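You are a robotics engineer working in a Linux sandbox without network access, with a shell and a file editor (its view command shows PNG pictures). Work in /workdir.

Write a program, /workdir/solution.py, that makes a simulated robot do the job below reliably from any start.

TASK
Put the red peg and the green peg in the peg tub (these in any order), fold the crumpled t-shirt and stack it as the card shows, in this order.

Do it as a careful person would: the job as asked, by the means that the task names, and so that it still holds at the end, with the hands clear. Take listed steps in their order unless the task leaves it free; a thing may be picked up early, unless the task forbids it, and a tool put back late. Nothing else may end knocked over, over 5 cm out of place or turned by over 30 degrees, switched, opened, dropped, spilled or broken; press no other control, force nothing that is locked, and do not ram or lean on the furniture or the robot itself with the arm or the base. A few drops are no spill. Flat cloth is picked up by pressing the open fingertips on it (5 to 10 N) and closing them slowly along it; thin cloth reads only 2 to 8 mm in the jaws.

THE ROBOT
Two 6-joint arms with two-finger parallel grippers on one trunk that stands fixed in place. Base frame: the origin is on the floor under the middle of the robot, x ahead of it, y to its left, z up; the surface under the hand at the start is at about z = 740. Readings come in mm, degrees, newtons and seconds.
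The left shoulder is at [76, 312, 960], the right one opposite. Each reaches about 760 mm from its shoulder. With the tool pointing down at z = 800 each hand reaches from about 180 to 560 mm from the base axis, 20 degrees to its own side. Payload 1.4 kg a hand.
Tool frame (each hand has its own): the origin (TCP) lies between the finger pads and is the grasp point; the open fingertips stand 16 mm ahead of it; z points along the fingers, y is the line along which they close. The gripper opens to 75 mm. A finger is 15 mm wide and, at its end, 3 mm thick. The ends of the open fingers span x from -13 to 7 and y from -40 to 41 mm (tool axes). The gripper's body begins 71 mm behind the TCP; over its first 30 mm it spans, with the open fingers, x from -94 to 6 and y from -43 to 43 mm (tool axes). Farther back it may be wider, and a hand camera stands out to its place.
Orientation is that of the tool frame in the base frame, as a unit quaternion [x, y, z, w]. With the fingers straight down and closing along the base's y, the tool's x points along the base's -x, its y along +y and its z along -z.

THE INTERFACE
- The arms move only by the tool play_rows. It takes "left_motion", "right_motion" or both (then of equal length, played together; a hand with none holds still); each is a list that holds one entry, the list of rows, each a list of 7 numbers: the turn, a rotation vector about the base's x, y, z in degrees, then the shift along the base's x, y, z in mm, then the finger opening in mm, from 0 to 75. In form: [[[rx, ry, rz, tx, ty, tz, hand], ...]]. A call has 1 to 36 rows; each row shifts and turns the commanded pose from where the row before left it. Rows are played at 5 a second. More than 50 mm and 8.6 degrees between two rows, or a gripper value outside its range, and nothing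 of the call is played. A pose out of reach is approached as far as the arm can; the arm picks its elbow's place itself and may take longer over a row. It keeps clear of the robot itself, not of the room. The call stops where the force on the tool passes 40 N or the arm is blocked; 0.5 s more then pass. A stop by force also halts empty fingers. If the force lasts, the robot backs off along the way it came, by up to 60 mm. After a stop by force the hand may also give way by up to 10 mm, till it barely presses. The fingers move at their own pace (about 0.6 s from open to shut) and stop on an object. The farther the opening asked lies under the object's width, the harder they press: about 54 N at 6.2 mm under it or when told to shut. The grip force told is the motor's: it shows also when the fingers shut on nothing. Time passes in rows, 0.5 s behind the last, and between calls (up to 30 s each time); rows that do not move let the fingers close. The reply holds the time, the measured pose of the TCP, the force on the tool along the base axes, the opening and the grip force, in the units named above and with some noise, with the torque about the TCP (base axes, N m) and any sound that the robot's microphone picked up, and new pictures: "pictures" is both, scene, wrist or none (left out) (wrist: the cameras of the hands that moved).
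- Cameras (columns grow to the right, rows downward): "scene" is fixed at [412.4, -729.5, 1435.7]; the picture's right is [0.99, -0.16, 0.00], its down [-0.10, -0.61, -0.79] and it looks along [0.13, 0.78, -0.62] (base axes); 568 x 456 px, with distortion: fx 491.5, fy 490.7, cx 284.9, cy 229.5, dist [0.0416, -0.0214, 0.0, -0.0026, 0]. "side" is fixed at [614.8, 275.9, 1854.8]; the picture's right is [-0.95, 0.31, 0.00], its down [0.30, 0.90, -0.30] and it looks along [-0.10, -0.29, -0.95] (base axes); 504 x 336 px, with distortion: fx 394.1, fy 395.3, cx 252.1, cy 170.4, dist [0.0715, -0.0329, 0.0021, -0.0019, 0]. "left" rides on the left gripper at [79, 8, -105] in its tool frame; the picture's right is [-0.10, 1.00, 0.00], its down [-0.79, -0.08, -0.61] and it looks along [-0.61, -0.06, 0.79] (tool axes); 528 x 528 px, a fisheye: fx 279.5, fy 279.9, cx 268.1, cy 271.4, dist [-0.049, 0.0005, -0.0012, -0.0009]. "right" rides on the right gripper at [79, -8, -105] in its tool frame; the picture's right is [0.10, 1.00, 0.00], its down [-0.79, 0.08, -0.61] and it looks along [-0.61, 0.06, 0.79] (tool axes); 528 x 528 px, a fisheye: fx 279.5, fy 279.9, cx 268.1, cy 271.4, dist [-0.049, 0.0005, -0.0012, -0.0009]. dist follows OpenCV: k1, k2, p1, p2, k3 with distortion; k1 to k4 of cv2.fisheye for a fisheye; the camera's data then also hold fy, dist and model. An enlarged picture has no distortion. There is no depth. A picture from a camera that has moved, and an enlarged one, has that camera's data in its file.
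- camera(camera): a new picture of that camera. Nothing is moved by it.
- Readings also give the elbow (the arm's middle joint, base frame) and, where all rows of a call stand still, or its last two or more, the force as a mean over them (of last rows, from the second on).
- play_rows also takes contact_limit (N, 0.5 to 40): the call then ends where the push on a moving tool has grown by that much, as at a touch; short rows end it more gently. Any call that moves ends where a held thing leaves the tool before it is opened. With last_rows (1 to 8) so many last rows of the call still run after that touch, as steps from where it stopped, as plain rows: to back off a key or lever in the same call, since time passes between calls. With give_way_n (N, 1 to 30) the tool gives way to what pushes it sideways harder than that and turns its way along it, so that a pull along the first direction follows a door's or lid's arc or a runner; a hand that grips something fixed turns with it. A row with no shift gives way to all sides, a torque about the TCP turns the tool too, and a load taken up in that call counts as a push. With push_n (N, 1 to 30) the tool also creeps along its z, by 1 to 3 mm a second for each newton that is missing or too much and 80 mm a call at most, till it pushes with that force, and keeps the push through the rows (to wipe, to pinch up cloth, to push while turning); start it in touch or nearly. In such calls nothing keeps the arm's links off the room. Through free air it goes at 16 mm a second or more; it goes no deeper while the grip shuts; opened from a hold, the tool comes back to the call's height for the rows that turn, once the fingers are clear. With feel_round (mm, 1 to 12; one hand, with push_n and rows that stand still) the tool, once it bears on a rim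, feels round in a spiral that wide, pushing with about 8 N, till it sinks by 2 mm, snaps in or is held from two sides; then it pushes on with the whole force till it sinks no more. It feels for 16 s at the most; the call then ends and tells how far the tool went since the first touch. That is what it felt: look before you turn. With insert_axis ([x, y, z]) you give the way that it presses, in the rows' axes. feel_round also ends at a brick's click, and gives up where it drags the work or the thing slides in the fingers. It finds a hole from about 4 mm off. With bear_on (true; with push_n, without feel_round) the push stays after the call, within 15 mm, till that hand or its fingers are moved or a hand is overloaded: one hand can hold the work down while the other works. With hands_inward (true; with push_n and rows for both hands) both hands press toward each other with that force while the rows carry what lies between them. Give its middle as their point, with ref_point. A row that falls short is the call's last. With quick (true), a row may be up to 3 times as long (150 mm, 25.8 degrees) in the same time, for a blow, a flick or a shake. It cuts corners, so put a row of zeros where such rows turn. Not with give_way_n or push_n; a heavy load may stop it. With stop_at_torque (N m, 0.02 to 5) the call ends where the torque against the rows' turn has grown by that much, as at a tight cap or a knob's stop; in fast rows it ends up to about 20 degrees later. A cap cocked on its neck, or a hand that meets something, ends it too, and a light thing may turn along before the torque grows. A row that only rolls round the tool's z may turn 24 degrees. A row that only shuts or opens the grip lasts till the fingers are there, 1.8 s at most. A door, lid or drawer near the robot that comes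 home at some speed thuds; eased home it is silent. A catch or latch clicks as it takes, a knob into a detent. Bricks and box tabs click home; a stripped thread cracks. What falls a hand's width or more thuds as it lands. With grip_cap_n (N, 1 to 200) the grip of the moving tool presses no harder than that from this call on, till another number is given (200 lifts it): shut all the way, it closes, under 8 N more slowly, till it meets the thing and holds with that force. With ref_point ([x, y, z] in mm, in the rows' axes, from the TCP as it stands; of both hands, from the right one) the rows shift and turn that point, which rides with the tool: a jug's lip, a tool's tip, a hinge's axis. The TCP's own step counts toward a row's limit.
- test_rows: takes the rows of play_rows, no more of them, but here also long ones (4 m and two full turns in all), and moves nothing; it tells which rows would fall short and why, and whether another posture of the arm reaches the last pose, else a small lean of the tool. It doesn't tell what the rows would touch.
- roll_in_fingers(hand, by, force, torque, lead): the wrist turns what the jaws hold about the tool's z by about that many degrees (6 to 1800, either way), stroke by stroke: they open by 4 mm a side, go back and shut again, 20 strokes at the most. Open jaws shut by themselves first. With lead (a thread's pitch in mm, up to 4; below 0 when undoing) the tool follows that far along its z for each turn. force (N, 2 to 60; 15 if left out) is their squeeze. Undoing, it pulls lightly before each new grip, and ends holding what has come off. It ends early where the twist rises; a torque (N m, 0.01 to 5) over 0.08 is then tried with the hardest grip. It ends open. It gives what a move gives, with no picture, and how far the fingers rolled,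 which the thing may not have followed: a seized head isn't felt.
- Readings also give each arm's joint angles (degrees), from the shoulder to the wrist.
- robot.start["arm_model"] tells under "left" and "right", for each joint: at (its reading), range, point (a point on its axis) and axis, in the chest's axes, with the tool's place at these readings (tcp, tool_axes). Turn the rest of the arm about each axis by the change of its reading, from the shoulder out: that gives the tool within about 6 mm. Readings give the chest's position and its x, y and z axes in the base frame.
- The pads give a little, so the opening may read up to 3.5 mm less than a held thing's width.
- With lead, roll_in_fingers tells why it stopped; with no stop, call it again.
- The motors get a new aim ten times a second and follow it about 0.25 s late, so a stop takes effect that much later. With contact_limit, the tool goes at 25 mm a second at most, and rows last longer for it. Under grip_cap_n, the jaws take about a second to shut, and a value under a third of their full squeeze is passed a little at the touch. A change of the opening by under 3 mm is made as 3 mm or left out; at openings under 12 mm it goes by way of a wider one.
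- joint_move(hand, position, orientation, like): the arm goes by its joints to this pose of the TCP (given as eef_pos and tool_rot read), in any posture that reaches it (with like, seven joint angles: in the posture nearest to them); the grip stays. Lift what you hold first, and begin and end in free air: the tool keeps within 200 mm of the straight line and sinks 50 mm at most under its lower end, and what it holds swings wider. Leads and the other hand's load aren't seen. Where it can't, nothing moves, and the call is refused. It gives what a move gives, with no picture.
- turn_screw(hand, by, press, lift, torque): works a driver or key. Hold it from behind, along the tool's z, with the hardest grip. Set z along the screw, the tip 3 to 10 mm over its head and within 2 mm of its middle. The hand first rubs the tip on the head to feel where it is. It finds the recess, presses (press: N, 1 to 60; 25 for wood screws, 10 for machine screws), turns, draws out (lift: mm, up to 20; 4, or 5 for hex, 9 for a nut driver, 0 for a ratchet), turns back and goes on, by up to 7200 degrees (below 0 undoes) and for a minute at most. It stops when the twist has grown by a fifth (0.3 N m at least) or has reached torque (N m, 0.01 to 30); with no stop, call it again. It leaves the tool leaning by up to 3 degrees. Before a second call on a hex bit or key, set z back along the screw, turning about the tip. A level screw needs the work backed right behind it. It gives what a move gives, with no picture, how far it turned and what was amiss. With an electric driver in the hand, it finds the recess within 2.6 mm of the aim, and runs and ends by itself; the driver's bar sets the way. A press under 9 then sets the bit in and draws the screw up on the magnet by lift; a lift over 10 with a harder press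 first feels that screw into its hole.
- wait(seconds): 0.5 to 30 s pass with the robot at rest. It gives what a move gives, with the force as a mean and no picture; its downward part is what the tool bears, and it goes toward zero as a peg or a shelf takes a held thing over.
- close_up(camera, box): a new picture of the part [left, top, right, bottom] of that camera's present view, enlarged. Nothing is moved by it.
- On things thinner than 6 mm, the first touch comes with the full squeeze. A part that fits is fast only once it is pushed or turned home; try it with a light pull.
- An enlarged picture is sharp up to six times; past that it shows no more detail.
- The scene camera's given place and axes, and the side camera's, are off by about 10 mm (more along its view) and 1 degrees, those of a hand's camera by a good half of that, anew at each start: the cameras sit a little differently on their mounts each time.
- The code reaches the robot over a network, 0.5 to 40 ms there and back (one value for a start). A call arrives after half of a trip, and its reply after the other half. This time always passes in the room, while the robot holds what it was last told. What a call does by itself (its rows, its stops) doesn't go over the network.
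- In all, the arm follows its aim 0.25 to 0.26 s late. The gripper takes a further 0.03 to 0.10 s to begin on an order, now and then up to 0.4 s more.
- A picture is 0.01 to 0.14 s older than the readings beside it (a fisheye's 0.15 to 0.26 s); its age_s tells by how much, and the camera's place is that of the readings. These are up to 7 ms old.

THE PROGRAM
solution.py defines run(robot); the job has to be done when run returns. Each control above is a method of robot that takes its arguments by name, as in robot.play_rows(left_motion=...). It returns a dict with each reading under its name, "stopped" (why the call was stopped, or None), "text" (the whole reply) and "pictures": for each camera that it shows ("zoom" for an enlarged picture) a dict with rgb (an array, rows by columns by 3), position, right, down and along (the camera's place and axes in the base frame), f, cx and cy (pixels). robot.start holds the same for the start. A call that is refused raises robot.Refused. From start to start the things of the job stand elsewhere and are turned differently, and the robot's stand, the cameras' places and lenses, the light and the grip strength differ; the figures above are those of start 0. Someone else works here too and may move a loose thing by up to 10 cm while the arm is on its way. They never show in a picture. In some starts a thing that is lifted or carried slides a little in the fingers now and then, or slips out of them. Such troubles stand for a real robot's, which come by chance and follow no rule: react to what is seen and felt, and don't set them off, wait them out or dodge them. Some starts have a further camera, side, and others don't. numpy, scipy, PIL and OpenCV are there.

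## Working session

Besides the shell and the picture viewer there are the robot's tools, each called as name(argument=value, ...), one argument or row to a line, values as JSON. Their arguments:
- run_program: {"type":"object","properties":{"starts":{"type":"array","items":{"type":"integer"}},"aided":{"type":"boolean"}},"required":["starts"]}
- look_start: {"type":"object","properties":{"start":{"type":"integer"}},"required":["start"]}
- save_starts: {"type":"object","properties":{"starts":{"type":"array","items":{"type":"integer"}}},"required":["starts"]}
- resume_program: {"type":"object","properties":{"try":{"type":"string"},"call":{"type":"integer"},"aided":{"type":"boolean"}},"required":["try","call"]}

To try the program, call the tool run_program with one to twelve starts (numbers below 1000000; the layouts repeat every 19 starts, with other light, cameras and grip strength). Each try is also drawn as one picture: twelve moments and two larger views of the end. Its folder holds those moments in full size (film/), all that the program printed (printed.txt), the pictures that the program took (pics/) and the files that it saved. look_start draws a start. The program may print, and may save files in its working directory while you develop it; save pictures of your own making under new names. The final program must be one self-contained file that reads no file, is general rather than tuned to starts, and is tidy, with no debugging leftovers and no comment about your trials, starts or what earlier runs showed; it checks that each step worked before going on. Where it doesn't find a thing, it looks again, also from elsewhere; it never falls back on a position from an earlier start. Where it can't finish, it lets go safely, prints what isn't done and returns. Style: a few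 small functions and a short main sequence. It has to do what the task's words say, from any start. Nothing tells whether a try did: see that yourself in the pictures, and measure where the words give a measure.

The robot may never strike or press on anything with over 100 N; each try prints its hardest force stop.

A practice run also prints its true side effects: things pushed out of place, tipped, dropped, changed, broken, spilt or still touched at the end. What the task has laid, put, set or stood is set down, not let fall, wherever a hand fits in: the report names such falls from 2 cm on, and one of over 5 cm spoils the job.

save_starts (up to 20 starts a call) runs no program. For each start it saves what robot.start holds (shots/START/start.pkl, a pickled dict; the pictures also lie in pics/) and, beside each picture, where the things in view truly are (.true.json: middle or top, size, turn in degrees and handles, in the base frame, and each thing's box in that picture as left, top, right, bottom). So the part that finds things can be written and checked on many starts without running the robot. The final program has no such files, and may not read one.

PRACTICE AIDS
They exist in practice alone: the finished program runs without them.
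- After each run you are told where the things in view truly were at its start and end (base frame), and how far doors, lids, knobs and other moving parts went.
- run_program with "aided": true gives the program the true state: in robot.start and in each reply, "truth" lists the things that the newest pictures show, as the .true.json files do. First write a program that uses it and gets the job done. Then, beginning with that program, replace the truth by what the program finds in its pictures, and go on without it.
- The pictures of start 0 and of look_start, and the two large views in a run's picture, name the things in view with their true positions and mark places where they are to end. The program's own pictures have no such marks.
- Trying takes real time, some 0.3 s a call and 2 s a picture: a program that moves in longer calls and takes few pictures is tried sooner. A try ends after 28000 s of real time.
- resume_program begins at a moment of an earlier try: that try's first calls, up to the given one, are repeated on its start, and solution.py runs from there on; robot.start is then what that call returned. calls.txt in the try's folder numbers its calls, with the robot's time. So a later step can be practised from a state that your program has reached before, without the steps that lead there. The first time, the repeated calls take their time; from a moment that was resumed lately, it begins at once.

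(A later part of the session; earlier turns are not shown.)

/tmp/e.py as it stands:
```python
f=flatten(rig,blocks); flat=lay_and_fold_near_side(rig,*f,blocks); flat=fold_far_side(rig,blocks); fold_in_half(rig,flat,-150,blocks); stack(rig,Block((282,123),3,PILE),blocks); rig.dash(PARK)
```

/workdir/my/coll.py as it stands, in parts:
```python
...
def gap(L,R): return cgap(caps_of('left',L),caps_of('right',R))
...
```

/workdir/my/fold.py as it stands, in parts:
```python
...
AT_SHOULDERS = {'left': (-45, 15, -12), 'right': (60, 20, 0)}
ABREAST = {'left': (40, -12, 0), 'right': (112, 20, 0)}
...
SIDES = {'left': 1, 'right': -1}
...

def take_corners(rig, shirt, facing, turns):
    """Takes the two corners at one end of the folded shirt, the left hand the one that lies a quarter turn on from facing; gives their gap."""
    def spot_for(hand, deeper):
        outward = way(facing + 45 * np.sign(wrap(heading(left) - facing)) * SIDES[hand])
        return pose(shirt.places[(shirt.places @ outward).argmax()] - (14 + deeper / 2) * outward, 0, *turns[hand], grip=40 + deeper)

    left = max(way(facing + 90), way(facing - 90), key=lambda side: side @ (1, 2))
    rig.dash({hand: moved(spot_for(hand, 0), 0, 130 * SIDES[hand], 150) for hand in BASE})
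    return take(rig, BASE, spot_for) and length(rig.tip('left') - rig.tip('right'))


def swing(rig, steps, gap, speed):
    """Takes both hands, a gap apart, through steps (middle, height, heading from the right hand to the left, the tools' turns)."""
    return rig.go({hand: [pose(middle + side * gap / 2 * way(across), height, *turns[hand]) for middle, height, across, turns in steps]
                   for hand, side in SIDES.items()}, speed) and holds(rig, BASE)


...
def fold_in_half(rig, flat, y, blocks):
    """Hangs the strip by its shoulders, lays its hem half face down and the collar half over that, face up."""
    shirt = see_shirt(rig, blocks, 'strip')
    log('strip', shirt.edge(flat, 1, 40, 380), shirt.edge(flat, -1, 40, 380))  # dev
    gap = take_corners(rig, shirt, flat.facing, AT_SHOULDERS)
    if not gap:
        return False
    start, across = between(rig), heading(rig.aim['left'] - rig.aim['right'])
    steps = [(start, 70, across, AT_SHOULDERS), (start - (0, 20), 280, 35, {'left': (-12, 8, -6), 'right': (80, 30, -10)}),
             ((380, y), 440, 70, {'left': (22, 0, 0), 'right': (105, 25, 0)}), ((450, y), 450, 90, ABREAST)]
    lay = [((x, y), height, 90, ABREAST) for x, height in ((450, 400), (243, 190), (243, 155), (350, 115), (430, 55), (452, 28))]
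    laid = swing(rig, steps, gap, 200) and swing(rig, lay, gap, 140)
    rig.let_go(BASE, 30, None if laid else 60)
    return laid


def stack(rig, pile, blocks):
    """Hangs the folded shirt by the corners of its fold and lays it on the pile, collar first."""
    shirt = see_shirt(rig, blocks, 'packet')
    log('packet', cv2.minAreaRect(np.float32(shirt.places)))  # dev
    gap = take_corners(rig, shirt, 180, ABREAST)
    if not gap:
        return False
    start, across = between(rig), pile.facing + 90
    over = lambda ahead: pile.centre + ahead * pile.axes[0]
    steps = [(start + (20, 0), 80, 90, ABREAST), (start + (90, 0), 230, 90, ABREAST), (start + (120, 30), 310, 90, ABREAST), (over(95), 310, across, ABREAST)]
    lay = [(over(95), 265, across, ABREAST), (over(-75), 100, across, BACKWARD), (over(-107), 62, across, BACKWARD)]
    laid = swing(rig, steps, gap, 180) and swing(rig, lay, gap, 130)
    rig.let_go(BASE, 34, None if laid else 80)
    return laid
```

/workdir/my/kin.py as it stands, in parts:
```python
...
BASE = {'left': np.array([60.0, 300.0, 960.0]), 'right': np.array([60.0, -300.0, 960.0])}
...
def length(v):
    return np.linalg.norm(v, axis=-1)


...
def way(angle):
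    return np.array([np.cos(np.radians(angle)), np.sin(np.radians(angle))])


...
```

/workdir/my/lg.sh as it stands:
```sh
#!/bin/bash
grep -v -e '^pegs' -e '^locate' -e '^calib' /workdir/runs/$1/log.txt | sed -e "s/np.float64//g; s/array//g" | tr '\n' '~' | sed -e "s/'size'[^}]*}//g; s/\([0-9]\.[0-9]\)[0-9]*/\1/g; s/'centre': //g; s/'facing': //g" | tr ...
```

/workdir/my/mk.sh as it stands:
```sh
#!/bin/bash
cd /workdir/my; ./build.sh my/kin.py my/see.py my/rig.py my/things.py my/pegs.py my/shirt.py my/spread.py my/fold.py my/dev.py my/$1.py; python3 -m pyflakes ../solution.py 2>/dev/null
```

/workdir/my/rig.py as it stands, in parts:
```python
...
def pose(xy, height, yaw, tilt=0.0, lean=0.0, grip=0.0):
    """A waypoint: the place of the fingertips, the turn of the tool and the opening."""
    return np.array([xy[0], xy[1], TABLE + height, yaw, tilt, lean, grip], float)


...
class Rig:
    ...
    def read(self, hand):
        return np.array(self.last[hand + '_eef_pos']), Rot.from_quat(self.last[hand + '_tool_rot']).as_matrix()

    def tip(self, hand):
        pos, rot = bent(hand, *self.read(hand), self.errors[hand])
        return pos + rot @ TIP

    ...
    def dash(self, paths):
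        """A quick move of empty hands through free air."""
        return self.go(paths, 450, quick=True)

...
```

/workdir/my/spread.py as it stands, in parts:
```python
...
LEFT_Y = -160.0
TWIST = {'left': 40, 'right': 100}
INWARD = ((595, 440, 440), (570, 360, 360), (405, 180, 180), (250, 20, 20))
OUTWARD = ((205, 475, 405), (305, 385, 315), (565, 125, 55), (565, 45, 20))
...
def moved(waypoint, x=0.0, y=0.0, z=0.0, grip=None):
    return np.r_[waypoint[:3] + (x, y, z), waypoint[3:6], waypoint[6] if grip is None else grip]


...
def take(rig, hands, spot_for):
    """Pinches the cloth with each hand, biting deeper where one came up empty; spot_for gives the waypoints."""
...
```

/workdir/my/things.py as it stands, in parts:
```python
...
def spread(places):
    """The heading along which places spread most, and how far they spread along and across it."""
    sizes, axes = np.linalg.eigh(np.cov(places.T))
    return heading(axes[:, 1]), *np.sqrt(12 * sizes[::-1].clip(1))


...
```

```bash
cd /workdir; python3 - <<'E'
p='my/fold.py'; s=open(p).read()
a=s.index("def take_corners("); b=s.index("def swing(")
s=s[:a]+'''def take_corners(rig, shirt, headings, turns):
    """Takes the corners of the folded shirt that point along two headings, the left hand's first; gives their gap."""
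    def spot_for(hand, deeper):
        outward = way(dict(zip(BASE, headings))[hand])
        return pose(shirt.places[(shirt.places @ outward).argmax()] - (12 + deeper / 2) * outward, 0, *turns[hand], grip=40 + deeper)

    rig.dash({hand: moved(spot_for(hand, 0), 0, 130 * side, 150) for hand, side in SIDES.items()})
    return take(rig, BASE, spot_for) and length(rig.tip('left') - rig.tip('right'))


'''+s[b:]
s=s.replace("take_corners(rig, shirt, flat.facing, AT_SHOULDERS)","take_corners(rig, shirt, flat.facing + np.array([-55, 55]), AT_SHOULDERS)").replace("take_corners(rig, shirt, 180, ABREAST)","take_corners(rig, shirt, (135, 225), ABREAST)")
open(p,'w').write(s)
p='my/spread.py'; s=open(p).read()
s=s.replace("(405, 180, 180), (250, 20, 20)","(410, 180, 180), (258, 20, 20)").replace("'left': 40, 'right': 100","'left': 35, 'right': 100")
open(p,'w').write(s)
E
my/mk.sh m2; python3 my/mock.py "$(cat /tmp/e.py)" 'runs/028_start10/k0[12356]*' 'runs/028_start4/k06*' 'runs/011_start16/k01*' 'runs/011_start16/k01*' 'runs/022_start16/k01*' 'runs/022_start16/k02*' 'runs/025_start16/k05*'; grep -e GAP -e SLACK /tmp/mock_start16/log.txt | cut -c1-250; tail -8 /tmp/mock_start16/log.txt; for s in 1 12 6; do my/lg.sh 028_start$s 200 | sed -n '1,/^## 1 /p' | grep -v '^  \[' ; done
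```

```text
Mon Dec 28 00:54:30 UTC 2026
  [170.6|3] l [434 -73 870] e[0 0 0 0 0 0] F[-1  1 -1] w40.0 f0 r [294 -47 870] e[0 0 0 0 0 0] F[0 0 0] w40.0 f0  GAP 14
  [172.3|3] l [434 -73 742] e[0 0 0 0 0 0] F[-1  1 -1] w40.0 f0 r [294 -47 742] e[0 0 0 0 0 0] F[0 0 0] w40.0 f0  GAP 20
  [178.5|3] l [ 450  -79 1190] e[0 0 0 0 0 0] F[-1  1 -1] w3.0 f0 r [ 450 -221 1190] e[0 0 0 0 0 0] F[0 0 0] w3.0 f0  GAP 24
pinch {'left': array([288.5, 193.5, 740. ,  40. , -12. ,   0. ,  40. ]), 'right': array([290.5,   0.5, 740. , 112. ,  20. ,   0. ,  40. ])}
  [189.4|3] l [288 194 870] e[0 0 0 0 0 0] F[-1  1 -1] w40.0 f0 r [290   0 870] e[0 0 0 0 0 0] F[0 0 0] w40.0 f0 
  [191.1|4] l [288 194 742] e[0 0 0 0 0 0] F[-1  1 -1] w40.0 f0 r [290   0 742] e[0 0 0 0 0 0] F[0 0 0] w40.0 f0 
  [192.8|4] l [288 194 732] e[0 0 0 0 0 0] F[-1  1 -1] w3.0 f0 r [290   0 732] e[0 0 0 0 0 0] F[0 0 0] w3.0 f0 
  [195.9|4] l [ 372  224 1050] e[0 0 0 0 0 0] F[-1  1 -1] w3.0 f0 r [ 382   32 1050] e[0 0 0 0 0 0] F[0 0 0] w3.0 f0 
  [199.2|4] l [170 214 802] e[0 0 0 0 0 0] F[-1  1 -1] w3.0 f0 r [180  21 802] e[0 0 0 0 0 0] F[0 0 0] w3.0 f0 
  [200.9|4] l [170 214 912] e[0 0 0 0 0 0] F[-1  1 -1] w34.0 f0 r [180  21 912] e[0 0 0 0 0 0] F[0 0 0] w34.0 f0 
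  [202.6|4] l [235 295 960] e[0 0 0 0 0 0] F[-1  1 -1] w75.0 f0 r [ 280 -450  960] e[0 0 0 0 0 0] F[0 0 0] w75.0 f0 
stow ['red', 'green'] {([600.6, 238.8]), (87.4),  [('red', {([542. , 382.6]), (160.2), ), ('green', {([523.3,  61.7]), (-135.4), )]
move red left {'left': ((3.8), [(-30.2), 0, 0]), 'right': (inf, None)}
tub {([600.6, 238.8]), (87.4),  {([611.1, 243.4]), (85.3), 
stow ['green'] {([594.1, 243. ]), (86.0),  [('green', {([511.6,  64.4]), (-147.2), )]
move green left {'left': ((5.0), [(42.4), 0, 0]), 'right': ((13.1), [(38.9), 25, 0])}
tub {([594.1, 243. ]), (86.0),  {([604.1, 242.4]), (86.0), 
stow ['green'] {([597.6, 246.4]), (83.1),  [('green', {([543.6, 238.7]), (107.3), )]
move green left {'left': ((68.1), [(102.7), 0, 0]), 'right': (inf, None)}
## 1 look t=97.7 open 0.1 top 821.0 [[399, -131, 741], [363, -20, 742], [358, -26, 742], [472, -118, 741], [497, -49, 745]]
stow ['red', 'green'] {([691.6,  36.1]), (100.8),  [('red', {([580.4,  60.4]), (87.4), ), ('green', {([408.4, -86.7]), (78.0), )]
move red left {'left': ((13.5), [(85.2), 0, -8]), 'right': ((30.1), [(64.7), 40, 0])}
tub {([691.6,  36.1]), (100.8),  {([698.8,  33.1]), (103.1), 
stow ['green'] {([691.6,  35.9]), (102.6),  [('green', {([408.6, -88.3]), (77.5), )]
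move green left {'left': ((7.8), [(-98.0), 10, 0]), 'right': ((2.6), [(71.2), 0, 0])}
tub {([691.6,  35.9]), (102.6),  {([699.7,  31. ]), (103.4), 
## 1 look t=81.0 open 0.1 top 821.0 [[442, -269, 741], [435, -154, 742], [428, -157, 742], [516, -274, 741], [558, -213, 745]]
stow ['red', 'green'] {([557.5,  85.5]), (89.4),  [('red', {([489.8, 196.2]), (-164.8), ), ('green', {([466.2, -94.5]), (-132.4), )]
move red left {'left': ((1.5), [(16.4), 0, 0]), 'right': ((61.1), [(29.1), 40, 8])}
stow ['red', 'green'] {([556.6,  85.4]), (87.3),  [('red', {([555.7, 204.9]), (-164.3), ), ('green', {([463. , -99.3]), (-135.8), )]
move red left {'left': ((4.2), [(9.1), 5, 0]), 'right': (inf, None)}
tub {([556.6,  85.4]), (87.3),  {([570.4,  86.5]), (92.5), 
stow ['green'] {([558. ,  89.2]), (90.0),  [('green', {([464. , -98.3]), (48.3), )]
move green left {'left': ((13.8), [(55.4), 0, -8]), 'right': ((1.0), [(46.5), 0, 0])}
stow ['green'] {([557.9,  88.1]), (89.9),  [('green', {([ 485.5, -117.6]), (-136.0), )]
move green right {'left': ((20.5), [(-134.4), 0, 16]), 'right': ((1.0), [(43.2), 0, 0])}
tub {([557.9,  88.1]), (89.9),  {([557.2, 100.9]), (89.3), 
## 1 look t=109.8 open 0.1 top 821.0 [[327, -327, 741], [270, -227, 742], [266, -233, 742], [396, -300, 741], [406, -227, 745]]
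```

```bash
cd /workdir; my/lg.sh 028_start1 200 | sed -n '/^stow \[.green/,/^## 1 /p'; my/lg.sh 028_start12 200 | sed -n '/^move red/,/^stow/p'; ls runs/028_start1/pics | sed -n 10,30p | tr '\n' ' '
```

```text
stow ['green'] {([594.1, 243. ]), (86.0),  [('green', {([511.6,  64.4]), (-147.2), )]
move green left {'left': ((5.0), [(42.4), 0, 0]), 'right': ((13.1), [(38.9), 25, 0])}
  [57.7|144] l [233 298 961] e[-1  2  1  0  0 -1] F[1 0 0] w75.1 f0 r [ 281 -449  958] e[ 0  2 -2  0  0  0] F[-5  1 -2] w75.1 f0
  [61.2|148] l [513  64 743] e[ 2 -2  5  0 -1  0] F[1 0 1] w49.6 f0
  [62.3|151] l [511  64 741] e[ 0 -1  3  0  0  0] F[-10   4   1] w15.2 f58
  [63.7|153] l [529  57 856] e[18 -8  8 -2 -4  0] F[-12   5  -2] w14.8 f59
  [65.7|158] l [602 244 850] e[ 9  0  0  0 -2  0] F[ 3  0 -1] w14.8 f59
tub {([594.1, 243. ]), (86.0),  {([604.1, 242.4]), (86.0), 
  [69.2|166] l [595 230 762] e[ 3 -1  7  0 -1  0] F[11  0  1] w14.8 f60
  [71.0|168] l [627 229 877] e[33 -1 11  0 -8  0] F[-12   1  -3] w28.9 f0
  [72.5|170] l [227 294 960] e[-6 -1  0  0  1  0] F[0 0 2] w74.7 f0 r [ 281 -449  958] e[ 1  1 -2  0  0  0] F[-1  0 -1] w75.1 f0
  [74.2|173] r [ 281 -449  958] e[ 1  1 -2  0  0  0] F[-1  0 -1] w75.1 f0 l [ 336  112 1117] e[2 0 7 0 0 0] F[-1  0  0] w74.7 f0
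  [77.3|178] l [235 296 962] e[ 1  0  2  0  0 -1] F[4 0 3] w74.7 f0 r [ 302 -213 1089] e[ 1  2 -1  0  0  0] F[ 0 -3 -4] w75.1 f0
stow ['green'] {([597.6, 246.4]), (83.1),  [('green', {([543.6, 238.7]), (107.3), )]
move green left {'left': ((68.1), [(102.7), 0, 0]), 'right': (inf, None)}
  [81.1|185] l [234 296 962] e[ 0  1  2  0  0 -1] F[1 1 1] w74.7 f0 r [ 282 -449  961] e[1 1 1 0 0 0] F[-4  3 -3] w75.1 f0
  [85.7|190] l [552 240 760] e[ 9  0 22  0 -2  0] F[-3  0  7] w49.6 f0
  [86.8|193] l [566 237 762] e[22 -2 24 -1 -5  0] F[0 0 6] w2.2 f59
  [88.2|196] l [540 238 840] e[-2 -1 -8  0  1  0] F[-8  1 -2] w2.2 f59
  [89.7|198] l [232 294 965] e[-2 -1  5  0  0  1] F[0 0 1] w74.7 f0 r [ 282 -450  961] e[1 1 1 0 0 0] F[-1  0 -1] w75.1 f0
  [91.4|200] r [ 282 -450  961] e[1 1 1 0 0 0] F[-1  1  1] w75.1 f0 l [ 334  111 1109] e[0 0 0 1 0 1] F[ 2 -4  3] w74.7 f0
  [94.5|205] l [234 295 962] e[ 0 -1  2  0  0 -1] F[2 0 2] w74.7 f0 r [ 304 -215 1093] e[3 0 2 0 0 0] F[ 0  0 -1] w75.1 f0
  [96.7|209] l [234 295 962] e[ 0 -1  2  0  0 -1] F[1 0 1] w74.7 f0 r [ 304 -215 1093] e[3 0 2 0 0 0] F[1 0 0] w75.1 f0
## 1 look t=97.7 open 0.1 top 821.0 [[399, -131, 741], [363, -20, 742], [358, -26, 742], [472, -118, 741], [497, -49, 745]]
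move red left {'left': ((13.5), [(85.2), 0, -8]), 'right': ((30.1), [(64.7), 40, 0])}
  [30.6|77] l [236 295 961] e[0 0 1 0 0 0] F[ 2 -1  1] w75.0 f0 r [ 281 -452  961] e[ 0 -2  1  0  0  0] F[-2  0  0] w75.0 f0
  [35.0|82] l [582  61 745] e[ 1  0  7  0 -1  0] F[ 4 -2  2] w49.5 f0
  [36.4|84] l [581  61 743] e[0 1 5 0 0 0] F[ 3 -1  2] w16.1 f57
  [37.8|88] l [579  60 844] e[-1  0 -4  0  1  0] F[-4  2 -1] w16.1 f56
  [41.5|94] l [692  35 853] e[ 0 -1  3  0  0  0] F[10 -4 -1] w16.1 f57
tub {([691.6,  36.1]), (100.8),  {([698.8,  33.1]), (103.1), 
  [44.8|102] l [692  47 774] e[ 2 -2 12 -1 -1  0] F[ 9 -4 -1] w16.1 f57
  [46.6|105] l [688  50 865] e[-2  1 -6  0  0  0] F[-6  3 -1] w30.1 f0
  [48.3|108] l [236 295 962] e[1 0 2 0 0 0] F[ 4 -1  2] w74.6 f0 r [ 281 -453  961] e[ 0 -2  1  0  0  0] F[-1  0  0] w75.0 f0
  [50.0|110] r [ 281 -453  961] e[ 0 -2  1  0  0  0] F[-1  0  0] w75.0 f0 l [ 334  112 1112] e[-1  2  2  0  0  0] F[-2  4 -6] w74.6 f0
  [53.1|115] l [239 295 961] e[3 0 1 0 0 0] F[4 0 2] w74.6 f0 r [ 302 -215 1088] e[ 1  0 -2  0  0  0] F[-2 -1 -4] w75.0 f0
stow ['green'] {([691.6,  35.9]), (102.6),  [('green', {([408.6, -88.3]), (77.5), )]
004_left.png 005_right.json 005_right.png 007_left.json 007_left.png 008_right.json 008_right.png 010_left.json 010_left.png 011_right.json 011_right.png 014_left.json 014_left.png 015_right.json 015_right.png 017_left.json 017_left.png 018_right.json 018_right.png 021_left.json 021_left.png 
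```

```bash
cd /workdir && wc -l my/*.py && cat my/mk.sh
```

```text
    84 my/ba.py
     8 my/c1.py
    52 my/c2.py
    11 my/c3.py
    20 my/c4.py
    13 my/c5.py
    49 my/cam.py
    16 my/coll.py
    10 my/d1.py
    19 my/d2.py
    21 my/d3.py
    12 my/d4.py
    14 my/d5.py
     9 my/d6.py
    16 my/d7.py
    14 my/d8.py
    58 my/dev.py
    28 my/e1.py
    34 my/e10.py
    41 my/e11.py
    34 my/e12.py
    27 my/e13.py
    24 my/e14.py
    96 my/e2.py
    14 my/e3.py
   168 my/e4.py
    13 my/e5.py
    37 my/e6.py
    11 my/e7.py
    25 my/e8.py
    27 my/e9.py
   101 my/fold.py
   118 my/kin.py
    11 my/ld.py
   141 my/lib.py
     8 my/m1.py
    26 my/m2.py
    22 my/maps.py
    42 my/mock.py
   104 my/motion.py
    82 my/pegs.py
     3 my/pics.py
   163 my/rig.py
   205 my/see.py
    84 my/shirt.py
    21 my/show.py
   138 my/spread.py
    22 my/st1.py
    15 my/st2.py
    25 my/sv.py
    13 my/t1.py
    30 my/t2.py
    24 my/t3.py
    20 my/t4.py
     9 my/t5.py
    27 my/t6.py
     5 my/t7.py
    15 my/t8.py
    14 my/t9.py
    14 my/tab.py
    97 my/things.py
    16 my/tops.py
  2620 total
#!/bin/bash
cd /workdir/my; ./build.sh my/kin.py my/see.py my/rig.py my/things.py my/pegs.py my/shirt.py my/spread.py my/fold.py my/dev.py my/$1.py; python3 -m pyflakes ../solution.py 2>/dev/null
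```

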